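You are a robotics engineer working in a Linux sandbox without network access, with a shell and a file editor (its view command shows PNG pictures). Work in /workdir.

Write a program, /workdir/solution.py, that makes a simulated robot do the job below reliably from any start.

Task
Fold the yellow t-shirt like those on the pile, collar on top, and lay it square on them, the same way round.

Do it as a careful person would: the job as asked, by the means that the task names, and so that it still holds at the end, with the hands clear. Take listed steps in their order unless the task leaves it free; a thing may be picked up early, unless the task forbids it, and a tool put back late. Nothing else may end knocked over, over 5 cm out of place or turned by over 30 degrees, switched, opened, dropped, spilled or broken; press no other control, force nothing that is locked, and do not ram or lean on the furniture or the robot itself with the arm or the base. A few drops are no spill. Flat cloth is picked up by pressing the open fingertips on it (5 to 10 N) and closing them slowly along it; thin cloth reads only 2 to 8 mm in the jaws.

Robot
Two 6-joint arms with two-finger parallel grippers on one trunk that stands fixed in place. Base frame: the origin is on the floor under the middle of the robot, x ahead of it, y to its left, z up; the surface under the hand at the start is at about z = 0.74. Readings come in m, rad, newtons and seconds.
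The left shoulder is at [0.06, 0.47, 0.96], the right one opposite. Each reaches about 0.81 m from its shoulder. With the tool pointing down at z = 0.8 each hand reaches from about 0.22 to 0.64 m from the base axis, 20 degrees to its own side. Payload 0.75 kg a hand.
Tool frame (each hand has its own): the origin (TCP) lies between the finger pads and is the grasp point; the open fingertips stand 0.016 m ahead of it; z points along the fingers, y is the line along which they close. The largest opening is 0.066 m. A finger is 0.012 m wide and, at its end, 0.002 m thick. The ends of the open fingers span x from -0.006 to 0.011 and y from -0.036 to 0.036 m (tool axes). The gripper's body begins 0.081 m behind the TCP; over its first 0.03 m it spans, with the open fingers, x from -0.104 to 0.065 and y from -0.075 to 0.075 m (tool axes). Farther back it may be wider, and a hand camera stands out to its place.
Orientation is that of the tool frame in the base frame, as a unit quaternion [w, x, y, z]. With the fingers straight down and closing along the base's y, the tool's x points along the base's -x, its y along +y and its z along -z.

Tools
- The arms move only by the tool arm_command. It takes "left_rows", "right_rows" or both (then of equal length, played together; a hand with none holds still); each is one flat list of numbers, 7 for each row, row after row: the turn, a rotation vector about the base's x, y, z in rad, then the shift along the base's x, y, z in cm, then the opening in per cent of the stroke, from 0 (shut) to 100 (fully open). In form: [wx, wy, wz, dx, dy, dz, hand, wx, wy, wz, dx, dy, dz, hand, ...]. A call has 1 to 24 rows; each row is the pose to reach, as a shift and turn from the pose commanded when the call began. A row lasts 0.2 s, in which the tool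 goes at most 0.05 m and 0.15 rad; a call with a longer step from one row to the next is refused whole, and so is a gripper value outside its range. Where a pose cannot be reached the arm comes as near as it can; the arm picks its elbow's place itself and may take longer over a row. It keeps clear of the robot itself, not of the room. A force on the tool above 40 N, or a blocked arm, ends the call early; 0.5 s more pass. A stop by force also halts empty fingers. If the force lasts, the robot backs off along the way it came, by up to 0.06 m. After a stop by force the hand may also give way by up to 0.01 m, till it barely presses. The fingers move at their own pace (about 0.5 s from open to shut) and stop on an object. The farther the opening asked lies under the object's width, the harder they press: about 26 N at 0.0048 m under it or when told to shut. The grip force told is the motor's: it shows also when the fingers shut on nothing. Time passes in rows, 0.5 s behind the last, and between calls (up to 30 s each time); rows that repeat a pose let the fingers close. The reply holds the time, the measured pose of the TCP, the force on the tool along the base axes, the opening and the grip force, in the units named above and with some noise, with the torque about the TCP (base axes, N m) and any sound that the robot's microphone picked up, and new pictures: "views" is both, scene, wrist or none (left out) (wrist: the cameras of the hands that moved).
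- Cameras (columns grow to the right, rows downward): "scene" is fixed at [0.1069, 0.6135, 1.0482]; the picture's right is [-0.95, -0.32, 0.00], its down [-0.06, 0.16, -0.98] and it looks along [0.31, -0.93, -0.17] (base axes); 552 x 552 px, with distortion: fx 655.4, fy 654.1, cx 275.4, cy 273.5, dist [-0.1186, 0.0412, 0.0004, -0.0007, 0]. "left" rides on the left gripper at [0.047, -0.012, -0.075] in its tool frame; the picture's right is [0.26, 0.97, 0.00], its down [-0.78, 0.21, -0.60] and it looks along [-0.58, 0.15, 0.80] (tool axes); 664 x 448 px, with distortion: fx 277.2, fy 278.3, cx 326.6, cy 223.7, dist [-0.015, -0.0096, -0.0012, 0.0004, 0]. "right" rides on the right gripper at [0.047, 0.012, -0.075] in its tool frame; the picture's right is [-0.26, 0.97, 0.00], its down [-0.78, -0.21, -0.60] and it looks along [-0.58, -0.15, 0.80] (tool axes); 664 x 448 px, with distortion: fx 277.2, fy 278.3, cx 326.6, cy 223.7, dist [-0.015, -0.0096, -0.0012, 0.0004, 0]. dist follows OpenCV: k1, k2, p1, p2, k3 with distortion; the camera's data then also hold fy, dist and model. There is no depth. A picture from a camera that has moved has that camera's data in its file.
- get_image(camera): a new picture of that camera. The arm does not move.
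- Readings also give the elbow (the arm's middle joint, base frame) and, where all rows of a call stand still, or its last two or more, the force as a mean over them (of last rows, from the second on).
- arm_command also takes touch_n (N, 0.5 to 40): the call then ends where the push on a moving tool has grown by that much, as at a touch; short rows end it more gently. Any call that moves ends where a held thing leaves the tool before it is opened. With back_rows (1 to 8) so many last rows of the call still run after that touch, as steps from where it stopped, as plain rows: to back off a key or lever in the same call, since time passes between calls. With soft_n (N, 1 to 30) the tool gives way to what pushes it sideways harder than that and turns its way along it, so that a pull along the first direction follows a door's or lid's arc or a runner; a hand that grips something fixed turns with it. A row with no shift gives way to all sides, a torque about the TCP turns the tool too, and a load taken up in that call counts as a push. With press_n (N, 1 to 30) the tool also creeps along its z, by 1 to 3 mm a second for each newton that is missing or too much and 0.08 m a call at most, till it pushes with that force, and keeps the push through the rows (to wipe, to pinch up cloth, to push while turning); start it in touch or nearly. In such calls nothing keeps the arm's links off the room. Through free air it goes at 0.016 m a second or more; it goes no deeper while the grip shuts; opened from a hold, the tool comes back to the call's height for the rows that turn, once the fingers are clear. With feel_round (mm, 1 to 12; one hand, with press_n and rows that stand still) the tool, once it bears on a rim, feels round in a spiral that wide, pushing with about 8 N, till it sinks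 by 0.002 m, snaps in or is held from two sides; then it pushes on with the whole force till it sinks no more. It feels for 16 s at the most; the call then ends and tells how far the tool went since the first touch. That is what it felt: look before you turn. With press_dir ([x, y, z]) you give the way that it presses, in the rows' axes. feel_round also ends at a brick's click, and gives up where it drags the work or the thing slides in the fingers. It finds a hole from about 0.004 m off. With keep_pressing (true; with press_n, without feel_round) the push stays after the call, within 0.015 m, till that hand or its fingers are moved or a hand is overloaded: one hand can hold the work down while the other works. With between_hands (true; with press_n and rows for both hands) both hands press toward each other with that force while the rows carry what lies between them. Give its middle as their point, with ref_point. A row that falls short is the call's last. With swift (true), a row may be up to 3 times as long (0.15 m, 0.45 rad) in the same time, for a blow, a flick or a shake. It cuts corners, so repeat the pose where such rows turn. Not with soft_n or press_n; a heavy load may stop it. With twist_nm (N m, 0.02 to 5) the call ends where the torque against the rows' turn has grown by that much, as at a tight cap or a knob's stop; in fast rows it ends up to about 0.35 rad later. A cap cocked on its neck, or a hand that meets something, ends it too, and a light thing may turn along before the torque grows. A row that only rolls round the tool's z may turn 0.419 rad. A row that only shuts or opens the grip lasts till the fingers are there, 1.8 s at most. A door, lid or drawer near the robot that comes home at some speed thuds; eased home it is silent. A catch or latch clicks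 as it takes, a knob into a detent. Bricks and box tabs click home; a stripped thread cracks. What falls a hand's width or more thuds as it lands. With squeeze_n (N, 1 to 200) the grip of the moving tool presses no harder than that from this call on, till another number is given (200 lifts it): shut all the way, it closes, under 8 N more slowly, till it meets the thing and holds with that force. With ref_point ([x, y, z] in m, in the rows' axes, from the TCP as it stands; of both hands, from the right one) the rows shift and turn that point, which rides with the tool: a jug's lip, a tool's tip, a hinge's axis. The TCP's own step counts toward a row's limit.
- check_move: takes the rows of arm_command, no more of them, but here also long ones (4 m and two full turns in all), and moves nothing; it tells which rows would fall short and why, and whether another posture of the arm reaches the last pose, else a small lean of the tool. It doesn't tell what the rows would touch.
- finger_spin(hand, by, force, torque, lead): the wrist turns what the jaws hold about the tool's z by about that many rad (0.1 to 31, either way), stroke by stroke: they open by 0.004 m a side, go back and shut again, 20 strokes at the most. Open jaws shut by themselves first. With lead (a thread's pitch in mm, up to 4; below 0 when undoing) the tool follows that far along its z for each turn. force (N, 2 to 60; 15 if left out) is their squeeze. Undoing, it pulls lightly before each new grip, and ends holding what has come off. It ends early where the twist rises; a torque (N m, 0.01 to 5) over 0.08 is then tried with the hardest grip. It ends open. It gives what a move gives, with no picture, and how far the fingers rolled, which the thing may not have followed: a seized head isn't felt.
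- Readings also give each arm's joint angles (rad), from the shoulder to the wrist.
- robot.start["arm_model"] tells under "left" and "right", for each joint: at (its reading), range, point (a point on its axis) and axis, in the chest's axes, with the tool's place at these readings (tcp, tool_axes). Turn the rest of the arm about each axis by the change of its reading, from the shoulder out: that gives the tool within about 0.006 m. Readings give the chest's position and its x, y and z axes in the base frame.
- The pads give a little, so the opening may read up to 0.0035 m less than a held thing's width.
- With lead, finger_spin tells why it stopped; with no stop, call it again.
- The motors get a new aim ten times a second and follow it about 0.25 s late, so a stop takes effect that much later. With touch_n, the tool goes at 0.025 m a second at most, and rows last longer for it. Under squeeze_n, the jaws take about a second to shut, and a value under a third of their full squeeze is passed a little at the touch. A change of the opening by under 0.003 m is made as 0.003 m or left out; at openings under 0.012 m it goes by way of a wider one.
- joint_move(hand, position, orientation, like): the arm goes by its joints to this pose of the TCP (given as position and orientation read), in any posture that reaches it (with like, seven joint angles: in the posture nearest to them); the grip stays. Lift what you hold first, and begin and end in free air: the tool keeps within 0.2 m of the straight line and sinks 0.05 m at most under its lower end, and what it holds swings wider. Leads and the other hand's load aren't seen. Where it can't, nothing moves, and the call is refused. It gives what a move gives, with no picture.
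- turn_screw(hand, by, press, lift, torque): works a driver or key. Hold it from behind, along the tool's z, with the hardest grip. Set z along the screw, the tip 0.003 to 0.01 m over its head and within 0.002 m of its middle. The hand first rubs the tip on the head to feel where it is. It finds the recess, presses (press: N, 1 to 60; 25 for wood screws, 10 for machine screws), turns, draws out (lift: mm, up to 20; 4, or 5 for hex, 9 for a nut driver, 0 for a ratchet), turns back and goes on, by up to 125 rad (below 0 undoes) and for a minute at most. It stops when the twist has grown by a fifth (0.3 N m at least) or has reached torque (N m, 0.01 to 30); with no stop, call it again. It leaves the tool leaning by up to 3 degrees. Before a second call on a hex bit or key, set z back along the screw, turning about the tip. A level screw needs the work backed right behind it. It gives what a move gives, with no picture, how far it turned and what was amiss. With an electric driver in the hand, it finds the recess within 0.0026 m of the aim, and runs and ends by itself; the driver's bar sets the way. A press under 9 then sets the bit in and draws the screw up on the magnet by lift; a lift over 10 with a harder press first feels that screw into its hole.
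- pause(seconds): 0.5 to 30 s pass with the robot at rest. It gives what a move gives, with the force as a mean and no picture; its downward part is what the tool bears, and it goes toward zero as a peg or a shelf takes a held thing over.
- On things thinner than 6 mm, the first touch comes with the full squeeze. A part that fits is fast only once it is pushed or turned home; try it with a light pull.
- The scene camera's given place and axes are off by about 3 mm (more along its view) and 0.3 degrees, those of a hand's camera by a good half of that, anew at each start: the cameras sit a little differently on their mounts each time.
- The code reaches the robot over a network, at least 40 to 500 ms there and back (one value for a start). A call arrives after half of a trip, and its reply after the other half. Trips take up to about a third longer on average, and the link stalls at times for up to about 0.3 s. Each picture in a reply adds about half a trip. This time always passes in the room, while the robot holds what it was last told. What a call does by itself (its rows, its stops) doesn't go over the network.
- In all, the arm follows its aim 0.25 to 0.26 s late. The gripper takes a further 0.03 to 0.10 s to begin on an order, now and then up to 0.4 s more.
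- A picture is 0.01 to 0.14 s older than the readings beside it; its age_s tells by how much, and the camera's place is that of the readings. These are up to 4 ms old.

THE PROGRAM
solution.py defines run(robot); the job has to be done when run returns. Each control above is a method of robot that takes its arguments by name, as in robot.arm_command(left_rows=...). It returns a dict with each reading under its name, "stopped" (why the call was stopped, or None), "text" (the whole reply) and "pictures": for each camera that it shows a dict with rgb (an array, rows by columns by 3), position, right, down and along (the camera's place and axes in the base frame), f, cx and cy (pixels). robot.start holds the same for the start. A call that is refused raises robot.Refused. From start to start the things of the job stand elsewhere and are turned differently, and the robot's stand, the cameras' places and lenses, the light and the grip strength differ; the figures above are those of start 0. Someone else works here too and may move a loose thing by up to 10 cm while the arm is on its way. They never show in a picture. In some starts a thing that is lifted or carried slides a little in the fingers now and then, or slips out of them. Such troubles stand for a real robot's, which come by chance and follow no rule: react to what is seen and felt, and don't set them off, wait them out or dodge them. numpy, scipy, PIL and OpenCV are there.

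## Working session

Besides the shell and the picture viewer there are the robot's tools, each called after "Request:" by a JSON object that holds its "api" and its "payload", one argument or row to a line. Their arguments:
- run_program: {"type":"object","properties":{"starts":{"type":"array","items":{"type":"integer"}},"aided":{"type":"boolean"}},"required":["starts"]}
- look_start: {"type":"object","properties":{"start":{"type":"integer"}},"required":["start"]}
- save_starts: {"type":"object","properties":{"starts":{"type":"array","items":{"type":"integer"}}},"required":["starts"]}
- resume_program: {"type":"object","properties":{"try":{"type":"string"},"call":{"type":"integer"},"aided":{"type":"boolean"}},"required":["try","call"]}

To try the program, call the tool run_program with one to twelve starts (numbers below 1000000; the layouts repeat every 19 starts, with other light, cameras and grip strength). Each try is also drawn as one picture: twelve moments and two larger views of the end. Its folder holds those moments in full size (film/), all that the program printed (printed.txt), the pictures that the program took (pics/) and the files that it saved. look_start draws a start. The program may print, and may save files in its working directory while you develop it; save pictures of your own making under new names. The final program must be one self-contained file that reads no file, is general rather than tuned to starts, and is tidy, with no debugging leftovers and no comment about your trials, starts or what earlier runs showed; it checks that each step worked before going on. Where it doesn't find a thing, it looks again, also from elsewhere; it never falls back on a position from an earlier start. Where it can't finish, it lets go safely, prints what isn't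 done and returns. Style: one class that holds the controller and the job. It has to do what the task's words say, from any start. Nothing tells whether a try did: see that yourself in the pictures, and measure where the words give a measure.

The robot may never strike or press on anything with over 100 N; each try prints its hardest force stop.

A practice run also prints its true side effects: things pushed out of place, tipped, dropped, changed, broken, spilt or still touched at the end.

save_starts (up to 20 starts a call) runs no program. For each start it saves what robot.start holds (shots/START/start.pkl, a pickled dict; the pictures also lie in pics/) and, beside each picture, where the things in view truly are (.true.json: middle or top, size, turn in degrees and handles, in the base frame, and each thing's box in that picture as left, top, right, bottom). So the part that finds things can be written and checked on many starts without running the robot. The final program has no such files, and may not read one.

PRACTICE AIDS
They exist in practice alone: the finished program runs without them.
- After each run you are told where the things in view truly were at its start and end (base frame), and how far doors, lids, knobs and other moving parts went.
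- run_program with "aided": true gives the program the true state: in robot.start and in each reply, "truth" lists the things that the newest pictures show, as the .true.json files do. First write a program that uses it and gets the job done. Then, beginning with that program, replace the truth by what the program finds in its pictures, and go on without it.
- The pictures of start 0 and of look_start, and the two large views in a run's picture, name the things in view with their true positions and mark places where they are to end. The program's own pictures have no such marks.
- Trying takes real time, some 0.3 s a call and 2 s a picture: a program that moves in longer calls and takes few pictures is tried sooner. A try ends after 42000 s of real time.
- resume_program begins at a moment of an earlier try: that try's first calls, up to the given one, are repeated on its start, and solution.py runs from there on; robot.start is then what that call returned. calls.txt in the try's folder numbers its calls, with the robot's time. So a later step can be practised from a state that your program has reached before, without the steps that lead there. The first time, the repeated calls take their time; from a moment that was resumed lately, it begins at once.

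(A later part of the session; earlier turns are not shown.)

```bash
cd /workdir; sed -n 420,760p dev/core.py
```

```text
            unit = cv2.contourArea(self.outline(self.T_SHIRT).astype(np.float32))
            shape = self.T_SHIRT * np.sqrt(cloth.sum() / unit) * self.CELL
        frames = [self.centred(shape, middle, angle) for angle in range(-180, 180, 6)]
        covers = [(area & cloth).sum() / (area | cloth).sum()
                  for area in (self.filled(to_table(frame, self.outline(shape))) for frame in frames)]
        return frames[int(np.argmax(covers))], shape, max(covers)

    def calibrate(self, views, frame, shape):
        """Finds the arms' errors, the table's height and the shirt's outline on which all the views agree."""
        rays = [self.edge_rays(view) for view in views]
        arm = [0.04, 0.02, 0.02, 0.08, 0.04, 0.05] + [0.006] * 3 + [0.002] * 3
        spread = np.r_[arm, arm, 0.004, 0.1, 0.1, 20, 0.3, 0, np.full(13, 0.01), np.full(3 * len(views), 0.004)]
        guess = np.r_[np.zeros(24), self.table, frame, 1, np.zeros(14 + 3 * len(views))]
        working = [(hand, self.inverse(hand, np.array([x, y * SIDE[hand], 0.85]), down(0), self.arms[hand].at))
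                   for hand in HANDS for x, y in ((0.3, 0.05), (0.5, 0.2), (0.3, 0.35))]

        def unpack(values):
            values = guess + values * spread
            return (dict(zip(HANDS, values[:24].reshape(2, 12))), values[24], values[25:28],
                    shape * values[28] + values[29:43].reshape(-1, 2), values[43:].reshape(-1, 3))

        def misses(values, outside=0):
            errors, *layout, play = unpack(values)
            cameras = [self.camera(view, errors[view.hand]) for view in views]
            return np.concatenate([self.off_outline((position, axes @ turn(slack)), some[outside], *layout)[0]
                                   for (position, axes), slack, some in zip(cameras, play, rays)])

        def usable(values):
            return misses(values, 1) - misses(values) > 0.4

        def prior(values):
            """The errors turn the tools by degrees, but shift them by millimetres only."""
            errors = unpack(values)[0]
            return np.r_[values, np.ravel([self.tool_error(hand, q, errors[hand])[0] for hand, q in working]) / 0.005]

        values = self.robust_fit(misses, usable, prior, len(guess), (30, 25, 20, 15, 10, 8, 6, 4, 3, 2, 2))
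        self.errors, self.table, self.frame, self.shape, _ = unpack(values)
        off = np.abs(misses(values))[usable(values)]
        return np.sum(off < 2) / max(np.sum(off < 15), 1)

    def fit_frame(self, views, frame, side=0):
        """Fits the flat outline, or only one side of it, to the views. Gives the frame and the share that fits."""
        sights = [(self.camera(view), self.edge_rays(view)) for view in views]
        spread = np.array([0.03, 0.03, 5])

        def found(values, outside=0):
            each = [self.off_outline(camera, rays[outside], self.table, frame + values * spread, self.shape)
                    for camera, rays in sights]
            return [np.concatenate(part) for part in zip(*each)]

        def usable(values):
            off, points = found(values)
            return (found(values, 1)[0] - off > 0.4) & (points[:, 1] * side >= -0.03)

        values = self.robust_fit(lambda v: found(v)[0], usable, lambda v: v, 3, (15, 10, 8, 6, 4, 3, 2, 2))
        off = np.abs(found(values)[0])[usable(values)]
        return frame + values * spread, np.sum(off < 2.5) / max(np.sum(off < 15), 30)

    def cells(self, area):
        return np.argwhere(area) * self.CELL + self.MAP_CORNER

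    def cloth_points(self):
        return to_frame(self.frame, self.cells(self.cloth))

    def survey(self, packet=False):
        """Looks at the shirt from above and keeps the map of where it lies; a packet's print counts as cloth."""
        for offset in self.OFFSETS:
            views = self.look("pile" if packet else "table", offset)
            self.yellow = self.cloth_map(views, 0.011 if packet else 0.004)[0]
            pieces = [self.filled(hull(outline) if packet else outline) for outline in self.patches(self.yellow)]
            shares = [(piece & self.cloth).sum() for piece in pieces]
            if any(shares):
                self.cloth = pieces[int(np.argmax(shares))]
                return views
        raise Trouble("the shirt isn't to be seen on the table")

    @staticmethod
    def span(points, axis, at):
        """The ends of a cut through the points where one coordinate has this value."""
        cut = points[np.abs(points[:, axis] - at) < 0.008, 1 - axis]
        if len(cut) < 50:
            raise Trouble("the shirt hasn't the shape that it should have by now")
        return np.percentile(cut, [0.2, 99.8])

    def measure(self, area, roughly):
        """An oblong area's frame, in its middle and with about this bearing, and its size."""
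        cells = self.cells(area)
        middle, _, angle = cv2.minAreaRect(cells.astype(np.float32) * 1000)
        frame = np.r_[np.array(middle) / 1000, roughly + wrap(angle - roughly, 90)]
        points = to_frame(frame, cells)
        stations = np.linspace(-0.33, 0.28, 7) * np.ptp(points[:, 0])
        sides = np.array([self.span(points, 0, u) for u in stations])
        slope, offset = np.polyfit(stations, sides.mean(1), 1)
        ends = np.median([self.span(points, 1, offset + v) for v in np.linspace(-0.04, 0.04, 5)], axis=0)
        frame = np.r_[to_table(frame, [ends.mean(), offset]), wrap(frame[2] + np.degrees(np.arctan(slope)))]
        return SimpleNamespace(frame=frame, length=ends[1] - ends[0], width=np.median(sides[:, 1] - sides[:, 0]),
                               outline=to_frame(frame, hull(cells)), area=area)

    def still_there(self, view, height):
        """Whether the cloth round the fingers lies as the last survey saw it."""
        cloth, seen = self.cloth_map([view], height)
        disc = self.filled(view.tcp[:2] + 0.1 * heading(np.arange(0, 360, 15)).T)
        near = disc & seen & ~self.widened(self.pile.area, 0.05)
        wrong = (cloth & ~self.widened(self.yellow, 0.02)) | (~cloth & ~self.widened(~self.yellow, 0.02))
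        return (wrong & near).sum() * self.CELL ** 2 < 0.0008

    def widened(self, area, margin):
        return cv2.distanceTransform((~area).astype(np.uint8), cv2.DIST_L2, 3) * self.CELL <= margin

    def pile_area(self, view, height):
        """Where the view shows the whole of a second piece of cloth, with any print on it."""
        cloth, seen = self.cloth_map([view], height)
        for outline in self.patches(cloth & ~self.widened(self.cloth, 0.01)):
            area = self.filled(hull(outline))
            if 0.02 < area.sum() * self.CELL ** 2 < 0.1 and seen[self.widened(area, 0.004)].all():
                return area
        return None

    def pile_height(self, views, area):
        """The height at which the views show the same pattern on the pile's top."""
        top = ~self.widened(~area, 0.015)
        heights, likeness = np.arange(0.008, 0.12, 0.003), []
        for height in heights:
            common = top & np.all([self.from_above(view, view.free, height) > 0.99 for view in views], axis=0)
            greys = [cv2.GaussianBlur(self.from_above(view, view.grey, height), (0, 0), 2)[common] for view in views]
            likeness.append(np.corrcoef(greys)[0, 1] if common.sum() > top.sum() / 3 else 0)
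        return heights[np.argmax(likeness)] if max(likeness) > 0.5 else None

    def find_pile(self, views):
        """Measures the pile. Its frame points to the collars, at the narrower of its two ends."""
        for offset in self.OFFSETS:
            views = self.look("pile", offset) if any(offset) else views
            area = self.pile_area(views[1], 0.03)
            height = None if area is None else self.pile.height if self.pile else self.pile_height(views, area)
            area = self.pile_area(views[1], height - 0.008) if height else None
            if area is not None:
                cells = self.cells(area)
                _, size, angle = cv2.minAreaRect(cells.astype(np.float32) * 1000)
                angle += 90 if size[1] > size[0] else 0
                along = cells @ heading(angle)
                angle += 180 if np.sum(along > along.max() - 0.012) > np.sum(along < along.min() + 0.012) else 0
                self.pile = self.measure(area, angle)
                self.pile.height, self.pile.view = height, views[1]
                return
        raise Trouble("the pile isn't to be seen")

    def pattern(self, view, frame, height):
        """The light and dark on the top of a folded shirt."""
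        grey = cv2.GaussianBlur(self.from_above(view, view.grey, height), (0, 0), 6)
        grid = np.mgrid[-0.09:0.091:0.01, -0.05:0.051:0.01].reshape(2, -1).T
        return grey[tuple(np.round((to_table(frame, grid) - self.MAP_CORNER) / self.CELL).astype(int).T)]

    def place_on_pile(self, view):
        """The packet's frame in the pile's, from where it makes the pile's outline larger."""
        def outline(some_view):
            cloth = self.cloth_map([some_view], self.pile.height + 0.012)[0]
            pieces = [to_frame(self.pile.frame, hull(piece)) for piece in self.patches(cloth)]
            if not pieces:
                raise Trouble("the pile isn't to be seen")
            return min(pieces, key=lambda piece: np.linalg.norm(piece.mean(0)))

        bearings = np.arange(0, 360, 7.5)
        before, now = extents(outline(self.pile.view), bearings), extents(outline(view), bearings)
        shifts, turns = np.mgrid[-0.06:0.061:0.002, -0.06:0.151:0.002].reshape(2, -1).T, np.arange(-25, 26)
        packets = [extents(self.folded.outline, bearings - by) for by in turns]
        misses = np.array([((np.maximum(before, packet + shifts @ heading(bearings)) - now) ** 2).mean(1)
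                           for packet in packets])
        cost = misses + 0.01 * ((shifts ** 2).sum(1) + (0.002 * turns[:, None]) ** 2)
        by, shift = np.unravel_index(cost.argmin(), cost.shape)
        if np.sqrt(misses[by, shift]) > 0.011 or abs(turns[by]) == turns.max():
            raise Trouble("the shirt has come apart on the pile")
        return np.r_[shifts[shift], turns[by]]

    # ------------------------------------------------------------------ handling cloth

    def hover(self, paths, thickness):
        """Takes the hands to just over the cloth and makes sure that nobody has moved it."""
        self.move(paths, hold=1, **({"views": "wrist"} if self.wary else {}))
        if self.wary and not all(self.still_there(self.take(hand), thickness / 2) for hand in paths):
            before = self.cells(self.cloth).mean(0)
            self.withdraw()
            self.survey(packet=thickness > 0.015)
            self.frame = self.frame + np.r_[self.cells(self.cloth).mean(0) - before, 0]
            raise Trouble("the shirt seems to have been moved")

    def press(self, paths, force, **options):
        self.move(paths, press_n=force, press_dir=[0, 0, -1], **options)

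    @staticmethod
    def grip(anchor, outward, rotation, opening, spare=0.0):
        """A pinch: one finger rests at the anchor, the other comes from this bearing, both go so far beyond."""
        return SimpleNamespace(anchor=anchor, outward=outward, rotation=rotation, opening=opening, spare=spare)

    def pinch(self, grips, thickness, force=7):
        """Pinches up the cloth's edge: one finger rests on the cloth and the other slides in from the table."""
        def half_gap(grip):
            """From the resting fingertip to the middle between the open ones."""
            axis = grip.rotation[:, 1]
            return axis * np.sign(axis[:2] @ heading(grip.outward)) * grip.opening / 200 * self.STROKE

        def over(grip, height):
            reach = half_gap(grip)
            position = self.above(grip.anchor + reach[:2], height + abs(reach[2]), grip.rotation)
            return position, grip.rotation, grip.opening

        def shut(hand, grip):
            """The lower fingertip keeps its height."""
            reach = half_gap(grip)
            return self.aim[hand][0] - np.r_[reach[:2] + grip.spare * heading(grip.outward), abs(reach[2])], None, 0

        self.hover({hand: [over(grip, 0.06)] for hand, grip in grips.items()}, thickness)
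        for _ in range(self.TRIES):
            self.settle({hand: [over(grip, 0.013)] for hand, grip in grips.items()}, step=0.025)
            self.press({hand: [STAY] for hand in grips}, force, rows=6)
            self.press({hand: [shut(hand, grip)] for hand, grip in grips.items()}, force, rows=7, hold=1)
            grips = {hand: grip for hand, grip in grips.items() if not self.holds(hand)}
            if not grips:
                return
            for grip in grips.values():
                wider = min(0.007, (1 - grip.opening / 100) * self.STROKE)
                grip.anchor = grip.anchor - wider * heading(grip.outward)
                grip.opening, grip.spare = grip.opening + 100 * wider / self.STROKE, grip.spare + 0.007 - wider
            self.move({hand: [(self.aim[hand][0] + 0.02 * UP, None, grip.opening), over(grip, 0.045)]
                       for hand, grip in grips.items()}, rows=2)
        raise Trouble("the fingers get no hold of the cloth")

    def holds(self, hand, least=0.0008):
        return self.reading[hand + "_grip_width"] > least

    def carry(self, paths, **options):
        self.move(paths, **options)
        if not all(self.holds(hand) for hand in paths):
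            raise Trouble("the cloth has slipped out of the fingers")

    def let_go(self, ways):
        """Takes the hands from where they are along steps: a shift in the shirt's frame, a rise, an opening."""
        paths = {}
        for hand, way in ways.items():
            position, rotation, _ = self.aim[hand]
            tips = position + self.TIP * rotation[:, 2]
            frame, height = np.r_[tips[:2], self.frame[2]], tips[2] - self.table
            paths[hand] = [self.pose(hand, to_table(frame, (u, v)), height + rise, rotation, opening)
                           for u, v, rise, opening in way]
        self.move(paths, step=0.03)

    def withdraw(self):
        """Puts down whatever the hands hold, opens them and lifts them clear."""
        for hand in HANDS:
            position, rotation = self.true_pose(hand)
            self.aim[hand] = (position, rotation, self.aim[hand][2])
            if self.aim[hand][2] == 0 and self.holds(hand):
                floor = self.pile.height if cv2.pointPolygonTest(
                    hull(self.cells(self.widened(self.pile.area, 0.05))), self.tips(hand).tolist(), False) > 0 else 0
                self.settle({hand: [(np.r_[position[:2], min(position[2], self.table + floor + 0.06)], None, None)]})
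        self.settle({hand: [(None, None, 60)] for hand in HANDS}, rows=3)
        self.move({hand: [(np.r_[self.aim[hand][0][:2], max(self.aim[hand][0][2], self.table + 0.15)], None, None)]
                   for hand in HANDS})

    def shove(self, way, yaw, height):
        """Slides the cloth with the right hand's open fingertips. way: places, and the turn made by then."""
        hand = "right"

        def at(place, by, level):
            rotation = self.level(hand, place, yaw + by)
            return self.above(place, level, rotation), rotation, 100

        approach = self.pose(hand, way[0][0] - [0, 0.04], 0.22, down(yaw / 2), 100)
        self.hover({hand: [approach, at(*way[0], height + 0.06)]}, 2 * height)
        self.settle({hand: [at(*way[0], height + 0.007)]}, step=0.025)
        self.press({hand: [STAY]}, 3, rows=4)
        low = self.aim[hand][0][2] + self.TIP * self.aim[hand][1][2, 2] - self.table
        self.press({hand: [at(place, by, low) for place, by in way[1:]]}, 3, step=0.03, rows=2, hold=1)
        place, by = way[-1]
        away = self.pose(hand, place - [0.02, 0.03], 0.2, down((yaw + by) / 2), 100)
        self.settle({hand: [at(place, by, height + 0.06), away]})

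    # ------------------------------------------------------------------ the job

    def achieve(self, act, fault):
        """Acts till a new look finds no fault. After a mishap the hands let go before they look."""
        for attempt in range(self.TRIES):
            self.wary = attempt == 0
            try:
                act()
            except Trouble as mishap:
                print(f"Looking again: {mishap}.")
                self.withdraw()
            found = fault()
            if not found:
                return
        raise Trouble(found)

    def find_shirt_and_pile(self):
        views = [self.take(hand) for hand in HANDS]
        for offset in self.OFFSETS:
            views += self.look("near", offset) + self.look("pile", offset) + self.look("table", offset)
            frame, shape, cover = self.rough_frame(views[-2:])
            if cover > 0.6 and self.calibrate(views, frame, shape) > 0.85:
                self.cloth = self.filled(to_table(self.frame, self.outline(self.shape)))
                self.yellow = self.cloth
                return self.find_pile(views[-4:-2])
            views, self.errors = [], {hand: np.zeros(12) for hand in HANDS}
        raise Trouble("no flat T-shirt is to be seen")

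    def slide_flat_shirt(self):
        """Draws the flat shirt, by the end that leads, to where both hands reach its corners."""
        length = self.shape[self.NECK, 0]
        shifts = [to_table(self.FLAT_PLACE, (u, 0)) - to_table(self.frame, (u, 0)) for u in (0, length)]
        by_collar = shifts[0][0] > 0 if abs(shifts[0][0]) > 0.015 else abs(shifts[1][1]) > abs(shifts[0][1])
        along, across = (0.78 if by_collar else 0.22) * length, 0.78 * self.shape[self.HEM, 1]
        spots = {hand: (along, SIDE[hand] * across) for hand in HANDS}
        starts = {hand: to_table(self.frame, spot) for hand, spot in spots.items()}
        ends = {hand: to_table(self.FLAT_PLACE, spot) for hand, spot in spots.items()}
        turned = {hand: self.pose(hand, 1.1 * ends[hand] - 0.1 * starts[hand], 0.0, down(0), 0)[1] for hand in HANDS}
        self.hover({hand: [self.pose(hand, starts[hand], 0.07, turned[hand], 0)] for hand in HANDS}, 0.003)
        self.settle({hand: [self.pose(hand, starts[hand], 0.012, turned[hand], 0)] for hand in HANDS}, step=0.03)
        self.press({hand: [STAY] for hand in HANDS}, 4, rows=4)
        self.press({hand: [(self.aim[hand][0] + np.r_[1.1 * (ends[hand] - starts[hand]), 0], None, None)]
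                    for hand in HANDS}, 4, rows=5, hold=1)
        self.let_go({hand: [(0, 0, 0.03, 0), (-0.03, 0.03 * SIDE[hand], 0.09, 50)] for hand in HANDS})

    def flat_shirt_fault(self):
        views = self.survey()
        guess = self.centred(self.shape, self.cells(self.cloth).mean(0), self.frame[2])
        self.frame, share = self.fit_frame(views, guess)
        if share < 0.7:
            self.frame, share = self.fit_frame(views, self.rough_frame(views, self.shape)[0])
        if share < 0.5:
            raise Trouble("the shirt no longer lies flat")
        return None if self.in_flat_place() else "the flat shirt won't slide into the hands' reach"

    def in_flat_place(self):
        return np.all(np.abs(self.frame - self.FLAT_PLACE) < [0.02, 0.035, 7])

    def side_spots(self, near):
        """Where a side is taken, in the shirt's frame: the near hand at the cuff, the far hand at the hem's corner."""
        side = SIDE[near]
        low, high = self.shape[[self.CUFF_LOW, self.CUFF_HIGH]] * [1, side]
        slant = bearing(high - low)
        along, across = self.CORNER_BITE
        return {near: (low + high) / 2 - self.CUFF_BITE * heading(slant + 90 * side),
```

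```bash
cd /workdir; sed -n 760,1060p dev/core.py
```

```text
        return {near: (low + high) / 2 - self.CUFF_BITE * heading(slant + 90 * side),
                OTHER[near]: np.array([along, side * (self.shape[self.HEM, 1] - across)])}, slant

    def still_out(self, near):
        """The hands whose parts of this side lie unfolded."""
        points = self.cloth_points()
        return [hand for hand, spot in self.side_spots(near)[0].items()
                if np.sum(np.linalg.norm(points - spot, axis=1) < 0.01) * self.CELL ** 2 > 0.00015]

    def fold_side(self, near, lines):
        """Folds in the near hand's side. lines: how far from the middle, at the hem and at the sleeve."""
        far, side, angle, hands = OTHER[near], SIDE[near], self.frame[2], self.still_out(near)
        if not hands:
            return
        spots, slant = self.side_spots(near)
        cuff, corner = to_table(self.frame, [spots[near], spots[far]])
        yaw, diagonal = angle + 55 * side, angle + 145 * side
        grips = {near: self.grip(cuff, angle + slant + 90 * side, self.level(near, cuff, angle + slant), 60),
                 far: self.grip(corner, diagonal, self.level(far, corner + 0.019 * heading(diagonal), yaw), 58)}
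        approach = {near: self.pose(near, cuff, 0.14, down(angle + slant), 60),
                    far: self.pose(far, to_table(self.frame, (0.045, 0.05 * side)), 0.14, down(yaw), 60)}
        self.move({hand: [approach[hand]] for hand in hands})
        self.pinch({hand: grips[hand] for hand in hands}, 0.003)

        def bow(hand, line, rise, end_height, over, turned):
            flap, start = abs(spots[hand][1]) - line - 0.003, self.tips(hand)
            return [self.pose(hand, start + part * (2 * flap + over) * heading(angle - 90 * side),
                              0.002 + rise * flap * np.sin(np.pi * part) + end_height * part, turned(part), 0)
                    for part in np.linspace(0, 1, 7)[1:]]

        first, last = turn_between(down(yaw), grips[far].rotation), turn_between(np.eye(3), tilt(28, angle + 90 * side))
        bows = {near: (lines[1], 0.75, 0.03, -0.008, lambda part: down(angle + slant * (1 - 2 * part))),
                far: (lines[0], 0.9, 0.022, 0.001,
                      lambda part: turn(first + part * (last - first)) @ down(yaw - side * part * 82))}
        self.carry({hand: bow(hand, *bows[hand]) for hand in hands}, step=0.028)
        self.settle({hand: [STAY] for hand in hands})
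        sweeps = {near: [(0, 0, 0.002, 35), (-0.002, -0.004, 0.004, 45), (-0.012, -0.025, 0.01, 45),
                         (-0.02, -0.025, 0.04, 45), (-0.05, -0.01, 0.11, 60)],
                  far: [(0, 0, 0.002, 25), (0, -0.004, 0.004, 40), (-0.006, -0.018, 0.01, 40),
                        (-0.006, -0.022, 0.04, 40), (0.02, -0.08, 0.1, 60)]}
        self.let_go({hand: np.array(sweeps[hand]) * [1, side, 1, 1] for hand in hands})

    def side_fault(self, near):
        """Looks at the side just folded; the frame follows the part of the outline that still lies flat."""
        views = self.survey()
        if near == "right" or self.still_out(near):
            self.frame = self.fit_frame(views, self.frame, SIDE["left"])[0]
        if self.still_out(near):
            return f"the shirt's {near} side won't fold in"
        if np.percentile(self.cloth_points()[:, 1] * SIDE[near], 99) > self.pile.width / 2 + 0.06:
            raise Trouble(f"the shirt's {near} side lies crumpled")
        return None

    def fold_sides(self):
        """The folds are aimed a little wide, because each flap draws the shirt along."""
        lines = self.pile.width / 2 + np.array(self.WIDE)

        def first_side():
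            if len(self.still_out("right")) == 2 and not self.in_flat_place():
                self.achieve(self.slide_flat_shirt, self.flat_shirt_fault)
            self.fold_side("right", lines)

        self.achieve(first_side, lambda: self.side_fault("right"))
        points = self.cloth_points()
        creases = np.array([-self.span(points, 0, part * self.shape[self.NECK, 0])[0] for part in (0.09, 0.72)])
        second = lines - 0.003 + np.clip((lines - 0.013 - creases) / 2, -0.005, 0.005)
        self.achieve(lambda: self.fold_side("left", second), lambda: self.side_fault("left"))
        self.measure_folded()

    def measure_folded(self):
        self.folded = self.measure(self.cloth, self.frame[2])
        self.frame = self.folded.frame

    def draw_strip(self):
        """Draws the strip, by the end that leads, to where the hands reach its shoulders."""
        goal = np.array([self.COLLAR_X - self.folded.length / 2, 0.0, 0.0])
        spot = (np.sign(goal[0] - self.frame[0]) * (self.folded.length / 2 - 0.12), 0)
        start, end = to_table(self.frame, spot), to_table(goal, spot)
        self.shove([(start, 0), (start + [1.06, 1.0] * (end - start), -self.frame[2] / 2)], self.frame[2], 0.004)

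    def strip_fault(self):
        self.survey()
        self.measure_folded()
        return None if self.strip_in_place() else "the strip won't slide into the hands' reach"

    def strip_in_place(self):
        collar = np.r_[to_table(self.frame, (self.folded.length / 2, 0)), self.frame[2]]
        return np.all(np.abs(collar - [self.COLLAR_X, 0, 0]) < [0.014, 0.025, 8])

    def fold_collar(self):
        """Both hands take the shoulders, lift them, which draws the hem outward, and lay them on the hem."""
        if not self.strip_in_place():
            self.achieve(self.draw_strip, self.strip_fault)
        angle, points, length = self.frame[2], self.cloth_points(), self.folded.length
        (bite, inset), first_slant, last_slant = self.SHOULDER_BITE, 30, -15
        right, left = self.span(points, 0, length / 2 - 0.035)
        spread, opening = (left - right) / 2 - inset, 100 * (bite + 0.018) / self.STROKE
        grips, spots = {}, {}

        def turned(hand, slant, aside, ahead):
            outward = angle + SIDE[hand] * slant
            return tilt(ahead, outward) @ tilt(aside, outward - 90 * SIDE[hand]) @ down(outward + 90 * SIDE[hand])

        for hand, side in SIDE.items():
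            v = (left + right) / 2 + side * spread
            spots[hand] = np.array([self.span(points, 1, v + 0.008 * side)[1] - bite, v])
            anchor, outward = to_table(self.frame, spots[hand]), angle + side * first_slant
            aside = next((lean for lean in range(32, 42) if self.reaches(
                hand, anchor + 0.02 * heading(outward), 0.0, turned(hand, first_slant, lean, -5))), 42)
            grips[hand] = self.grip(anchor, outward, turned(hand, first_slant, aside, -5), opening)
        self.move({hand: [self.pose(hand, to_table(self.frame, spots[hand] + [-0.06, 0.07 * SIDE[hand]]), 0.15,
                                    grip.rotation, 70)] for hand, grip in grips.items()})
        self.pinch(grips, 0.01)

        def follow(steps, **options):
            """steps: the middle between the hands, their height, and how they are slanted and leaned."""
            self.carry({hand: [self.pose(hand, to_table(self.frame, (u, v + side * (spread + self.TAUT))), height,
                                         turned(hand, slant, 32, ahead), 0) for u, v, height, slant, ahead in steps]
                        for hand, side in SIDE.items()}, step=0.032, **options)

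        start, middle = np.mean(list(spots.values()), axis=0)
        if self.MODE == 'peel':
            rest, push = self.REST - length / 2, 0.1
            follow([(start - 0.008, middle, 0.035, first_slant, 0), (start - 0.05, middle, self.PEEL + 0.01, 15, 5),
                    (start - 0.11, middle, self.PEEL, 0, 10), (rest + 0.02, 0, self.PEEL, 0, 10), (rest, 0, 0.022, 0, 10)])
            self.settle({hand: [STAY] for hand in HANDS})
            self.press({hand: [STAY] for hand in HANDS}, 3, rows=4)
            self.press({hand: [(self.aim[hand][0] + np.r_[push * heading(angle), 0], None, None)] for hand in HANDS},
                       3, rows=5, hold=1)
            for hand in HANDS:
                self.resync(hand)
            follow([(rest + push - 0.005, 0, self.PEEL, 0, 10), (push - length / 2 + 0.095, 0, self.PEEL + 0.005, 0, 10)],
                   hold=1, views="wrist")
        else:
            follow([(start - 0.005, middle, 0.05, first_slant, 0), (start - 0.005, 0, 0.56 * length, 0, 10)],
                   hold=1, views="wrist")
        pieces = self.patches(self.cloth_map([self.take(hand) for hand in HANDS], 0.004)[0])
        if not pieces:
            raise Trouble("the hem isn't to be seen")
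        points = to_frame(self.frame, self.cells(self.filled(pieces[0])))
        hem = np.median([self.span(points, 1, v)[0] for v in np.linspace(-0.05, 0.05, 5)])
        middle = self.span(points, 0, hem + 0.03).mean() - self.CREEP
        fold, end = hem + length / 2 - 0.01, hem + bite - 0.005
        if self.MODE == 'peel':
            follow([(end + 0.02, middle, self.PEEL, last_slant, 10), (end, middle, 0.032, last_slant, 10)])
        else:
            follow([(fold + 0.02, middle / 2, 0.4 * length, 0, 10), (end + 0.13, middle, self.PEEL + 0.01, 0, 10),
                    (end + 0.02, middle, self.PEEL, last_slant, 10), (end, middle, 0.035, last_slant, 10)])
        self.settle({hand: [STAY] for hand in HANDS})
        back, out = 0.015 * heading(-last_slant)
        sweep = np.array([(0, 0, 0.002, 35), (-0.3 * back, 0.3 * out, 0.004, 45), (-back, out, 0.012, 45),
                          (-back, out + 0.012, 0.04, 45), (0.04, 0.1, 0.1, 60)])
        self.let_go({hand: sweep * [1, side, 1, 1] for hand, side in SIDE.items()})

    def collar_fault(self):
        """Looks whether the strip has become a packet; its frame then points to the collar."""
        views = self.survey(packet=True)
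        self.measure_folded()
        share = self.folded.length / self.shape[self.NECK, 0]
        if share > 0.85:
            self.strip_fault()
            return "the shoulders won't fold down"
        if abs(share - 0.5) > 0.12 or abs(self.folded.width - self.pile.width) > 0.07:
            raise Trouble("the shirt has folded up askew")
        self.frame = self.frame + [0, 0, 180]
        self.find_pile(views)
        return None

    def stage(self):
        """The place beside the pile from which the packet is lifted."""
        x, y = to_table(self.pile.frame, (0, (self.pile.width + self.folded.width) / 2 + 0.07))
        return np.array([max(x, self.PACKET_X), y + 0.3 * max(self.PACKET_X - x, 0)])

    def turn_packet(self):
        """Turns the packet the pile's way round and slides it beside the pile. The cloth lags behind the fingers."""
        by = wrap(self.pile.frame[2] - self.frame[2] + 50) - 50
        by += np.clip(by / 5, -10, 10)
        pivot = np.array([0.41, max(-0.06, self.pile.frame[1] + 0.3)])
        turning = [(pivot, by * part / 6) for part in (1, 3, 5)] if abs(by) > 30 else []
        start, self.frame = self.frame[:2], np.r_[self.stage(), self.pile.frame[2]]
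        self.shove([(start, 0), *turning, (self.frame[:2], by)], -by / 2, 0.011)
        self.cloth = self.filled(to_table(self.frame, self.folded.outline))

    def packet_fault(self):
        """Looks whether the packet lies beside the pile, and the same way round."""
        views = self.survey(packet=True)
        self.measure_folded()
        self.find_pile(views)
        own = self.pattern(views[1], self.frame, 0.02)
        model = self.pattern(self.pile.view, self.pile.frame, self.pile.height)
        if np.corrcoef(own[::-1], model)[0, 1] > max(np.corrcoef(own, model)[0, 1], 0.1) + 0.4:
            self.frame = self.frame + [0, 0, 180]
        if np.linalg.norm(self.frame[:2] - self.stage()) > 0.045 or abs(wrap(self.frame[2] - self.pile.frame[2])) > 16:
            return "the packet won't turn the pile's way round"
        return None

    def lift_side(self, along):
        """Pinches the packet's right side and lifts it a little. Gives how much of its width the fingers have taken.

        If only the upper half has come, that is put back, and the next pinch will be deeper."""
        hand, angle = "right", self.frame[2]
        bite = self.bites.pop(0)
        edge = np.median([self.span(self.cloth_points(), 0, u)[0] for u in np.linspace(-0.05, 0.07, 7)])
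        anchor = to_table(self.frame, (along, edge + bite))
        self.move({hand: [self.pose(hand, anchor, 0.16, down(angle), 100)]})
        leaned = tilt(6, angle + 90) @ self.level(hand, anchor, angle)
        self.pinch({hand: self.grip(anchor, angle - 90, leaned, 100, spare=0.003)}, 0.03, force=9)
        place = self.tips(hand) + 0.015 * heading(self.pile.frame[2] - 90)
        self.carry({hand: [self.pose(hand, place, 0.05, down(self.pile.frame[2]), 0)]}, step=0.025)
        if self.bites and not self.holds(hand, self.BOTH_HALVES):
            self.carry({hand: [self.pose(hand, place, 0.025, down(angle), 0)]}, step=0.025)
            self.release_side()
            raise Trouble("the fingers have only the packet's upper half")
        return bite

    def release_side(self):
        """Opens the right hand and brushes the pinched fold outward."""
        self.settle({"right": [STAY]})
        self.let_go({"right": [(0, 0, 0.001, 35), (0, -0.005, 0.002, 45), (0, -0.02, 0.008, 45), (0, -0.02, 0.04, 45),
                               (0, 0, 0.14, 100)]})

    def lay_on_pile(self):
        """Draws the packet by its right side up onto the pile.

        The hand stays high till the trailing edge is on top, so that the pile isn't dragged along."""
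        hand, pile, along = "right", self.pile, 0.014
        trail = self.folded.width - self.lift_side(along) + 0.014
        u, v = to_frame(pile.frame, self.tips(hand))
        goal, left, low, high = along + 0.004, self.folded.width / 2, pile.height + 0.025, pile.height + 0.09

        def across(height):
            """Where the hand is at this height when the trailing edge lies at the pile's left edge."""
            return left - np.sqrt(trail ** 2 - (height - low) ** 2) + 0.022 * (height - low) / (high - low)

        way = [((u + goal) / 2, v - 0.03, 0.75 * high), (goal, left + 0.02, high)]
        way += [(goal, across(height), height) for height in np.linspace(high, low, 3)]
        self.carry({hand: [self.pose(hand, to_table(pile.frame, (u, v)), height, down(pile.frame[2]), 0)
                           for u, v, height in way]}, step=0.025)
        self.frame = pile.frame
        self.release_side()

    def laying_fault(self):
        view = self.look("pile")[1]
        beside = self.cloth_map([view], 0.011)[0] & self.cloth & ~self.widened(self.pile.area, 0.04)
        if beside.sum() > 0.5 * self.cloth.sum():
            self.frame = self.folded.frame
            self.packet_fault()
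            return "the packet won't come up onto the pile"
        self.fit = self.place_on_pile(view)
        return None

    def nudge(self):
        """Pushes the shirt toward the pile's middle, and some way beyond, since its layers give."""
        shift, by = -self.fit[:2], -self.fit[2]
        beyond = 0.02 * shift / max(np.linalg.norm(shift), 0.02)
        self.wary = False
        start, end = to_table(self.pile.frame, [-shift, beyond])
        self.shove([(start, 0), (end, by + np.clip(by, -8, 8))], self.pile.frame[2] - by, self.pile.height + 0.018)

    def square_fault(self):
        self.fit = self.place_on_pile(self.look("pile")[1])
        return None if np.all(np.abs(self.fit) < [0.021, 0.021, 11]) else "the shirt won't slide square onto the pile"

    def pat(self, spot):
        def over(height):
            place = to_table(self.pile.frame, self.fit[:2] + spot)
            return {"right": [self.pose("right", place, self.pile.height + height, down(self.pile.frame[2]), 60)]}

        self.move(over(0.085))
        self.settle(over(0.022), step=0.025)
        self.press({"right": [STAY]}, 3, rows=4)
        self.settle(over(0.085), step=0.03)

    def tidy_up(self):
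        """Pats down the shirt's sides, which the lift has arched, and sets it square if it isn't."""
        for spot in self.PATS:
            self.pat(spot)
        if self.square_fault():
            self.achieve(self.nudge, self.square_fault)

    def run(self):
        steps = [("finding the shirt and the pile", self.find_shirt_and_pile),
                 ("drawing the shirt into reach", lambda: self.achieve(self.slide_flat_shirt, self.flat_shirt_fault)),
                 ("folding in the sides", self.fold_sides),
                 ("folding the collar end over", lambda: self.achieve(self.fold_collar, self.collar_fault)),
                 ("turning it the pile's way round", lambda: self.achieve(self.turn_packet, self.packet_fault)),
                 ("laying it on the pile", lambda: self.achieve(self.lay_on_pile, self.laying_fault)),
                 ("smoothing and squaring it", self.tidy_up)]
        for number, (_, step) in enumerate(steps):
            try:
                step()
            except (Trouble, self.robot.Refused) as trouble:
                print(f"Not done, because {trouble}: {', '.join(name for name, _ in steps[number:])}.")
                with suppress(Trouble, self.robot.Refused):
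                    self.withdraw()
                return
        print("The shirt lies folded on the pile.")


def run(robot):
    ShirtFolder(robot).run()
```

```bash
cd /workdir; cat dev/build.sh; cat dev/wrap.py; cat dev/mock.sh; cat dev/mock2.py | head -150; ls runs | tail -40
```

```text
#!/bin/bash
# usage: build.sh "python dict of overrides"
cd /workdir; cat dev/core.py dev/wrap.py > solution.py; echo "OVER=${1:-{\}}" >> solution.py; python3 -m py_compile solution.py && echo built


# ---------------------------------------------------------------- development wrapper
import pickle, traceback, time, sys
PILES={0: (0.365, -0.436, 1.0), 1: (0.428, -0.442, 25.0), 2: (0.326, -0.366, 5.0), 3: (0.39, -0.423, -9.0), 4: (0.354, -0.459, 3.0), 5: (0.359, -0.391, -11.0), 6: (0.411, -0.396, 3.0), 7: (0.338, -0.36, 0.0), 8: (0.345, -0.434, -23.0), 9: (0.42, -0.429, 12.0), 10: (0.378, -0.439, 23.0), 11: (0.36, -0.429, -6.0), 12: (0.408, -0.432, -3.0), 13: (0.34, -0.441, 24.0), 14: (0.382, -0.425, 17.0), 15: (0.374, -0.437, -2.0), 16: (0.402, -0.404, -3.0), 17: (0.417, -0.408, -6.0), 18: (0.396, -0.398, -1.0)}
def caller(n=2): return sys._getframe(n).f_code.co_name
class Dev(ShirtFolder):
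    def __init__(s, robot, key=None):
        super().__init__(robot); s.log=[('start',robot.start,{})]; s.tr=open('trace.txt','w'); s.nt=open('notes.txt','w'); s.count={}; s.t0=time.time()
        s.key=None; s.vary()
    def vary(s):
        s.P={**getattr(s,'P',{}),**OVER.get('all',{}),**OVER.get(s.key,{})}
        for k,v in s.P.items():
            if k.isupper(): setattr(s,k,v)
    def state(s):
        small=lambda o: None if o is None else {k:v for k,v in vars(o).items() if k not in('area','view')}
        return dict(errors=dict(s.errors),table=s.table,frame=s.frame,shape=s.shape,aim=dict(s.aim),sent=dict(s.sent),pile=small(s.pile),folded=small(s.folded))
    def send(s, batch, options):
        try: return super().send(batch, options)
        finally:
            r=s.reading; t=f"t={r['time']} real={time.time()-s.t0:.0f} rows={len(next(iter(batch.values())))} {options} stop={r.get('stopped')}"
            for h in batch:
                p,R=s.true_pose(h); t+=f"\n   {h[0]} tip={(p+s.TIP*R[:,2]-s.table*UP).round(3)} aim-p={((s.aim[h][0]-p)*1000).round(0)} dR={np.degrees(turn_between(R,s.aim[h][1])).round(0)} F={r[h+'_contact_force']} w={r[h+'_grip_width']}"
            odd=[l for l in r.get('text','').split('\n') if not l.startswith(('left_','right_','chest','time','left joints','right joints','truth'))]
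            s.tr.write(t+(f"\n   TEXT {str(odd)[:300]}" if odd else '')+'\n'); s.tr.flush()
            rep=dict(r)
            if 'views' not in options: rep['pictures']={}
            rep.pop('arm_model',None); s.log.append(('call',rep,s.state()))
    def note(s, tag, *what, pic=True):
        s.count[tag]=s.count.get(tag,0)+1; tag+=str(s.count[tag]) if s.count[tag]>1 or tag in('pinch','side','lay','sq') else ''
        fmt=lambda w: w if isinstance(w,str) else str(np.round(np.array(w,float),4 if tag.startswith(('pinch','lay','hung','laid')) else 3).tolist()).replace(' ','')
        line=f"{tag} t={s.reading['time']:.0f} "+' '.join(map(fmt,what)); s.nt.write(line+'\n'); s.nt.flush(); s.tr.write('== '+line+'\n')
        rep=dict(s.reading); rep.pop('arm_model',None); last=[x[1]['pictures'] for x in s.log if x[1].get('pictures') and x[0]=='call'][-1:]
        rep['pictures']=dict(last[0]) if last else {}
        if pic: g=s.robot.get_image(camera='scene'); rep['pictures'].update(g['pictures']); rep['scene_truth']=g.get('truth')
        s.log.append((tag,rep,s.state()))
    def widths(s,hands): return [s.reading[h+'_grip_width'] for h in hands]
    def size(s): return [*s.frame,s.folded.length,s.folded.width]
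    def find_shirt_and_pile(s):
        super().find_shirt_and_pile(); p=s.pile; s.key=min(PILES,key=lambda k:np.linalg.norm((np.array(PILES[k])-p.frame-[0,.003,0])*[1,1,.003])); s.vary()
        s.note('cal',[s.table,*s.frame],'pile',[*p.frame,p.length,p.width,p.height],f"key {s.key} {OVER.get(s.key,'')}",pic=False)
    def flat_shirt_fault(s): r=super().flat_shirt_fault(); s.note('slid',s.frame,str(r),pic=False); return r
    def side_fault(s,near):
        r=super().side_fault(near); pts=s.cloth_points(); s.note('side',s.frame,[np.diff(s.span(pts,0,u))[0] for u in(.04,.13,.22,.31,.39)],str(r)); return r
    def strip_fault(s): r=super().strip_fault(); s.note('back',s.size(),str(r),pic=False); return r
    def collar_fault(s): r=super().collar_fault(); s.note('packet',s.size(),str(r)); return r
    def packet_fault(s): r=super().packet_fault(); s.note('spun',s.size(),s.pile.frame,str(r)); return r
    def place_on_pile(s,view):
        r='apart'
        try: r=super().place_on_pile(view); return r
        finally: s.note('sq',r)
    def withdraw(s): s.note('withdraw',caller(),repr(sys.exc_info()[1])); return super().withdraw()
    def press(s,paths,force,**o):
        super().press(paths,force,**o)
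        if caller()=='pinch' and 'hold' in o: s.note('pinch',s.widths(paths),pic=False)
    def carry(s,paths,**o):
        super().carry(paths,**o)
        if caller()=='follow': s.note('hung' if 'views' in o else 'laid',s.widths(paths),pic=False)
        if caller() in('lay_on_pile','lift_side'): s.note('lay',s.widths(paths),pic=False)
    def pat(s,spot):
        super().pat(spot); s.move({'right':[STAY]},views='wrist'); tr=[t for t in s.reading.get('truth') or [] if t['name']=='yellow t-shirt']
        s.note('pat',spot,*[[t['top_z'],t['centre'][2]] for t in tr],pic=False)
def run(robot):
    d=Dev(robot)
    try: d.run(); d.note('end')
    except Exception: print(traceback.format_exc()[-200:]); d.nt.write(traceback.format_exc())
    finally: pickle.dump(d.log,open('log.pkl','wb')); d.nt.close(); d.tr.close()
#!/bin/bash
cd /workdir; export OMP_NUM_THREADS=1; n=$(( ($#+1)/2 )); F=${F:-"^pinch\|^lay\|^side\|^slid\|^end\|^packet\|^cal\|^hung\|^laid\|^back\|^spun\|^sq"}
python3 dev/mock2.py "${@:1:$n}" 2>&1 | grep -v "$F" > /tmp/a.txt & python3 dev/mock2.py "${@:$((n+1))}" 2>&1 | grep -v "$F" > /tmp/b.txt; wait; cat /tmp/a.txt /tmp/b.txt | cut -c1-170 | head -${MAXL:-40}
"""Kinematic dry run of dev/core.py with a flat synthetic world."""
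import sys,pickle,numpy as np,cv2,time
sys.path.insert(0,'/workdir/dev')
from kin import ik,fk,Rot
import core
from core import *
exec(open('/workdir/dev/base.py').read().split('PILES=')[1].split('\n')[0].join(['PILES=','']))
SHAPE=pickle.load(open('/tmp/cal_5.pkl','rb'))[3]
class Mock:
    class Refused(Exception): pass
    def __init__(s,k):
        s.start=pickle.load(open(f'/workdir/shots/{k}/start.pkl','rb')); s.t=0; s.k=k; s.n=0
        s.st={h:[np.array(s.start[h+'_position']),Rot.from_quat(np.roll(s.start[h+'_orientation'],-1)).as_matrix(),np.array(s.start[h+'_joint angles']),.066] for h in HANDS}
        s.mount={}
        for h in HANDS:
            c=s.start['pictures'][h]; p,R=s.st[h][:2]; s.mount[h]=(R.T@(c['position']-p),np.array([c[a] for a in('right','down','along')])@R)
        s.poly=to_table(np.array([.196,-.0223,0]),ShirtFolder.outline(SHAPE)); s.pile=np.array(PILES[k],float); s.top=.775
        s.start['pictures'].update({h:s.render(h) for h in HANDS}); s.minq=9
    def render(s,h):
        c=dict(s.start['pictures'][h]); p,R=s.st[h][:2]; pos=p+R@s.mount[h][0]; ax=s.mount[h][1]@R.T
        c.update(position=pos,right=ax[0],down=ax[1],along=ax[2],dist=np.zeros(5)); im=np.full((448*2,664*2,3),110,np.uint8)
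        K=np.array([[2*c['f'],0,2*c['cx']+.5],[0,2*c['fy'],2*c['cy']+.5],[0,0,1]])
        def draw(poly,z,col):
            q=np.vstack([np.linspace(a,b,40) for a,b in zip(poly,np.roll(poly,-1,0))]); q=(np.c_[q,np.full(len(q),z)]-pos)@ax.T; q=q[q[:,2]>.02]
            if len(q)>2: u=q@K.T; cv2.fillPoly(im,[np.clip(u[:,:2]/u[:,2:]*8,-1e6,1e6).astype(np.int32)],col,shift=3)
        draw(s.poly,getattr(s,'z',.742),(200,150,40))
        o=np.array([[-.112,.09],[.095,.09],[.115,.05],[.108,0],[.115,-.05],[.095,-.09],[-.112,-.09]])
        draw(to_table(s.pile,o),s.top-.008,(200,150,40)); draw(to_table(s.pile,[[-.112,.04],[-.02,.04],[-.02,-.04],[-.112,-.04]]),s.top,(60,45,40))
        c['rgb']=cv2.resize(im,(664,448),interpolation=cv2.INTER_AREA); return c
    def arm_command(s,views=None,press_n=None,**kw):
        s.n+=1; moved=[]
        for h in HANDS:
            rows=kw.get(h+'_rows')
            if rows is None: continue
            moved.append(h); rows=np.array(rows).reshape(-1,7); assert len(rows)<=24; p0,R0,q,w=s.st[h]; pp,RR=p0,R0; n=len(rows)
            for i,r in enumerate(rows):
                p=p0+r[3:6]/100; R=Rot.from_rotvec(r[:3]).as_matrix()@R0
                assert np.linalg.norm(p-pp)<=.0501 and Rot.from_matrix(R@RR.T).magnitude()<=.1501
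                pp,RR=p,R; q1,e=ik(h,p,R,q)
                if e>1e-3 or abs(q1-q).max()>.45: print('  call',s.n,h,'row',i,'err %.3f'%e,'jump %.2f'%abs(q1-q).max(),p.round(3),q1.round(2))
                q=q1
            if press_n: p=p.copy(); p[2]=min(p[2],.758); q,e=ik(h,p,R,q)
            s.st[h]=[p,R,q,max(r[6]*.00066,.007)]
        s.t+=n*.2+.5
        out=dict(s.start); out.update(time=s.t,text='time',stopped=None,pictures={h:s.render(h) for h in moved} if views else {})
        for h in s.st:
            out[h+'_position']=s.st[h][0].tolist(); out[h+'_orientation']=np.roll(Rot.from_matrix(s.st[h][1]).as_quat(),1).tolist(); out[h+'_joint angles']=s.st[h][2].tolist(); out[h+'_grip_width']=s.st[h][3]
        return out
    def get_image(s,camera):
        out={k:v for k,v in s.start.items() if k=='time'}; out.update(time=s.t,pictures={camera:s.start['pictures']['scene'] if camera=='scene' else s.render(camera)}); return out
import os; os.makedirs('/tmp/mk%d'%os.getpid(),exist_ok=True); os.chdir('/tmp/mk%d'%os.getpid())
ns={}; exec(open('/workdir/solution.py').read(),ns)
class D(ns['Dev']):
    def shape_as(s,f): s.robot.poly=to_table(s.W,f(s.outline(SHAPE)))
    def slide_flat_shirt(s): super().slide_flat_shirt(); s.W=s.FLAT_PLACE-[.002,.005,0]; s.shape_as(lambda o:o)
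    def fold_side(s,near,lines):
        super().fold_side(near,lines); s.W=s.W-[.004,.005,0]; s.shape_as(lambda o:np.c_[o[:,0],np.clip(o[:,1],-.088,.088 if near=='left' else 1)])
    def shove(s,way,*a):
        super().shove(way,*a); r=s.robot; r.poly=to_table(np.r_[way[-1][0],way[-1][1]*.97],r.poly-way[0][0])
    def carry(s,paths,**o):
        r=s.robot; who=sys._getframe(1).f_code.co_name
        if who=='follow' and 'views' in o: r.poly=r.poly+[.09,0]
        ShirtFolder.carry(s,paths,**o)
        if who=='follow' and 'views' not in o: r.poly=np.c_[np.minimum(r.poly[:,0],r.poly[:,0].min()+.215),r.poly[:,1]]
        if who=='lay_on_pile': r.poly=to_table(r.pile+[.005,0,2],to_frame(s.folded.frame,r.poly)); r.z=.79
if __name__=='__main__':
    cv2.setNumThreads(1)
    for k in sys.argv[1:]:
        m=Mock(int(k)); t=time.process_time(); d=D(m); d.run(); d.nt.close(); print(open('notes.txt').read(),end=''); print('start',k,'time %.1f cpu %.0f'%(m.t,time.process_time()-t))
022_start67
022_start69
022_start71
022_start73
023_start76
023_start77
023_start79
023_start80
023_start81
023_start83
023_start84
023_start87
023_start89
023_start91
023_start93
023_start94
024_start100
024_start101
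024_start102
024_start103
024_start104
024_start105
024_start106
024_start107
024_start109
024_start111
024_start95
024_start97
025_start190
025_start191
025_start192
025_start193
025_start194
025_start195
025_start196
025_start197
025_start198
025_start199
025_start200
025_start201
```

```bash
cd /workdir; dev/build.sh "{0:dict(PEEL=.075),1:dict(PEEL=.075),2:dict(PEEL=.075),3:dict(PEEL=.075),8:dict(MODE='hang'),9:dict(MODE='hang'),10:dict(MODE='hang'),11:dict(MODE='hang')}"; time dev/mock.sh 1 5 8 12
```

```text
built
The shirt lies folded on the pile.
pat t=140 [0.015,-0.055]
pat2 t=146 [-0.05,-0.055]
pat3 t=152 [-0.05,0.055]
pat4 t=157 [0.015,0.055]
start 1 time 160.9 cpu 13
The shirt lies folded on the pile.
pat t=139 [0.015,-0.055]
pat2 t=145 [-0.05,-0.055]
pat3 t=150 [-0.05,0.055]
pat4 t=156 [0.015,0.055]
start 5 time 158.8 cpu 13
The shirt lies folded on the pile.
pat t=135 [0.015,-0.055]
pat2 t=140 [-0.05,-0.055]
pat3 t=146 [-0.05,0.055]
pat4 t=152 [0.015,0.055]
start 8 time 154.4 cpu 13
The shirt lies folded on the pile.
pat t=140 [0.015,-0.055]
pat2 t=145 [-0.05,-0.055]
pat3 t=151 [-0.05,0.055]
pat4 t=156 [0.015,0.055]
start 12 time 159.6 cpu 13
real	0m26.591s
user	0m52.065s
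sys	0m0.319s
```

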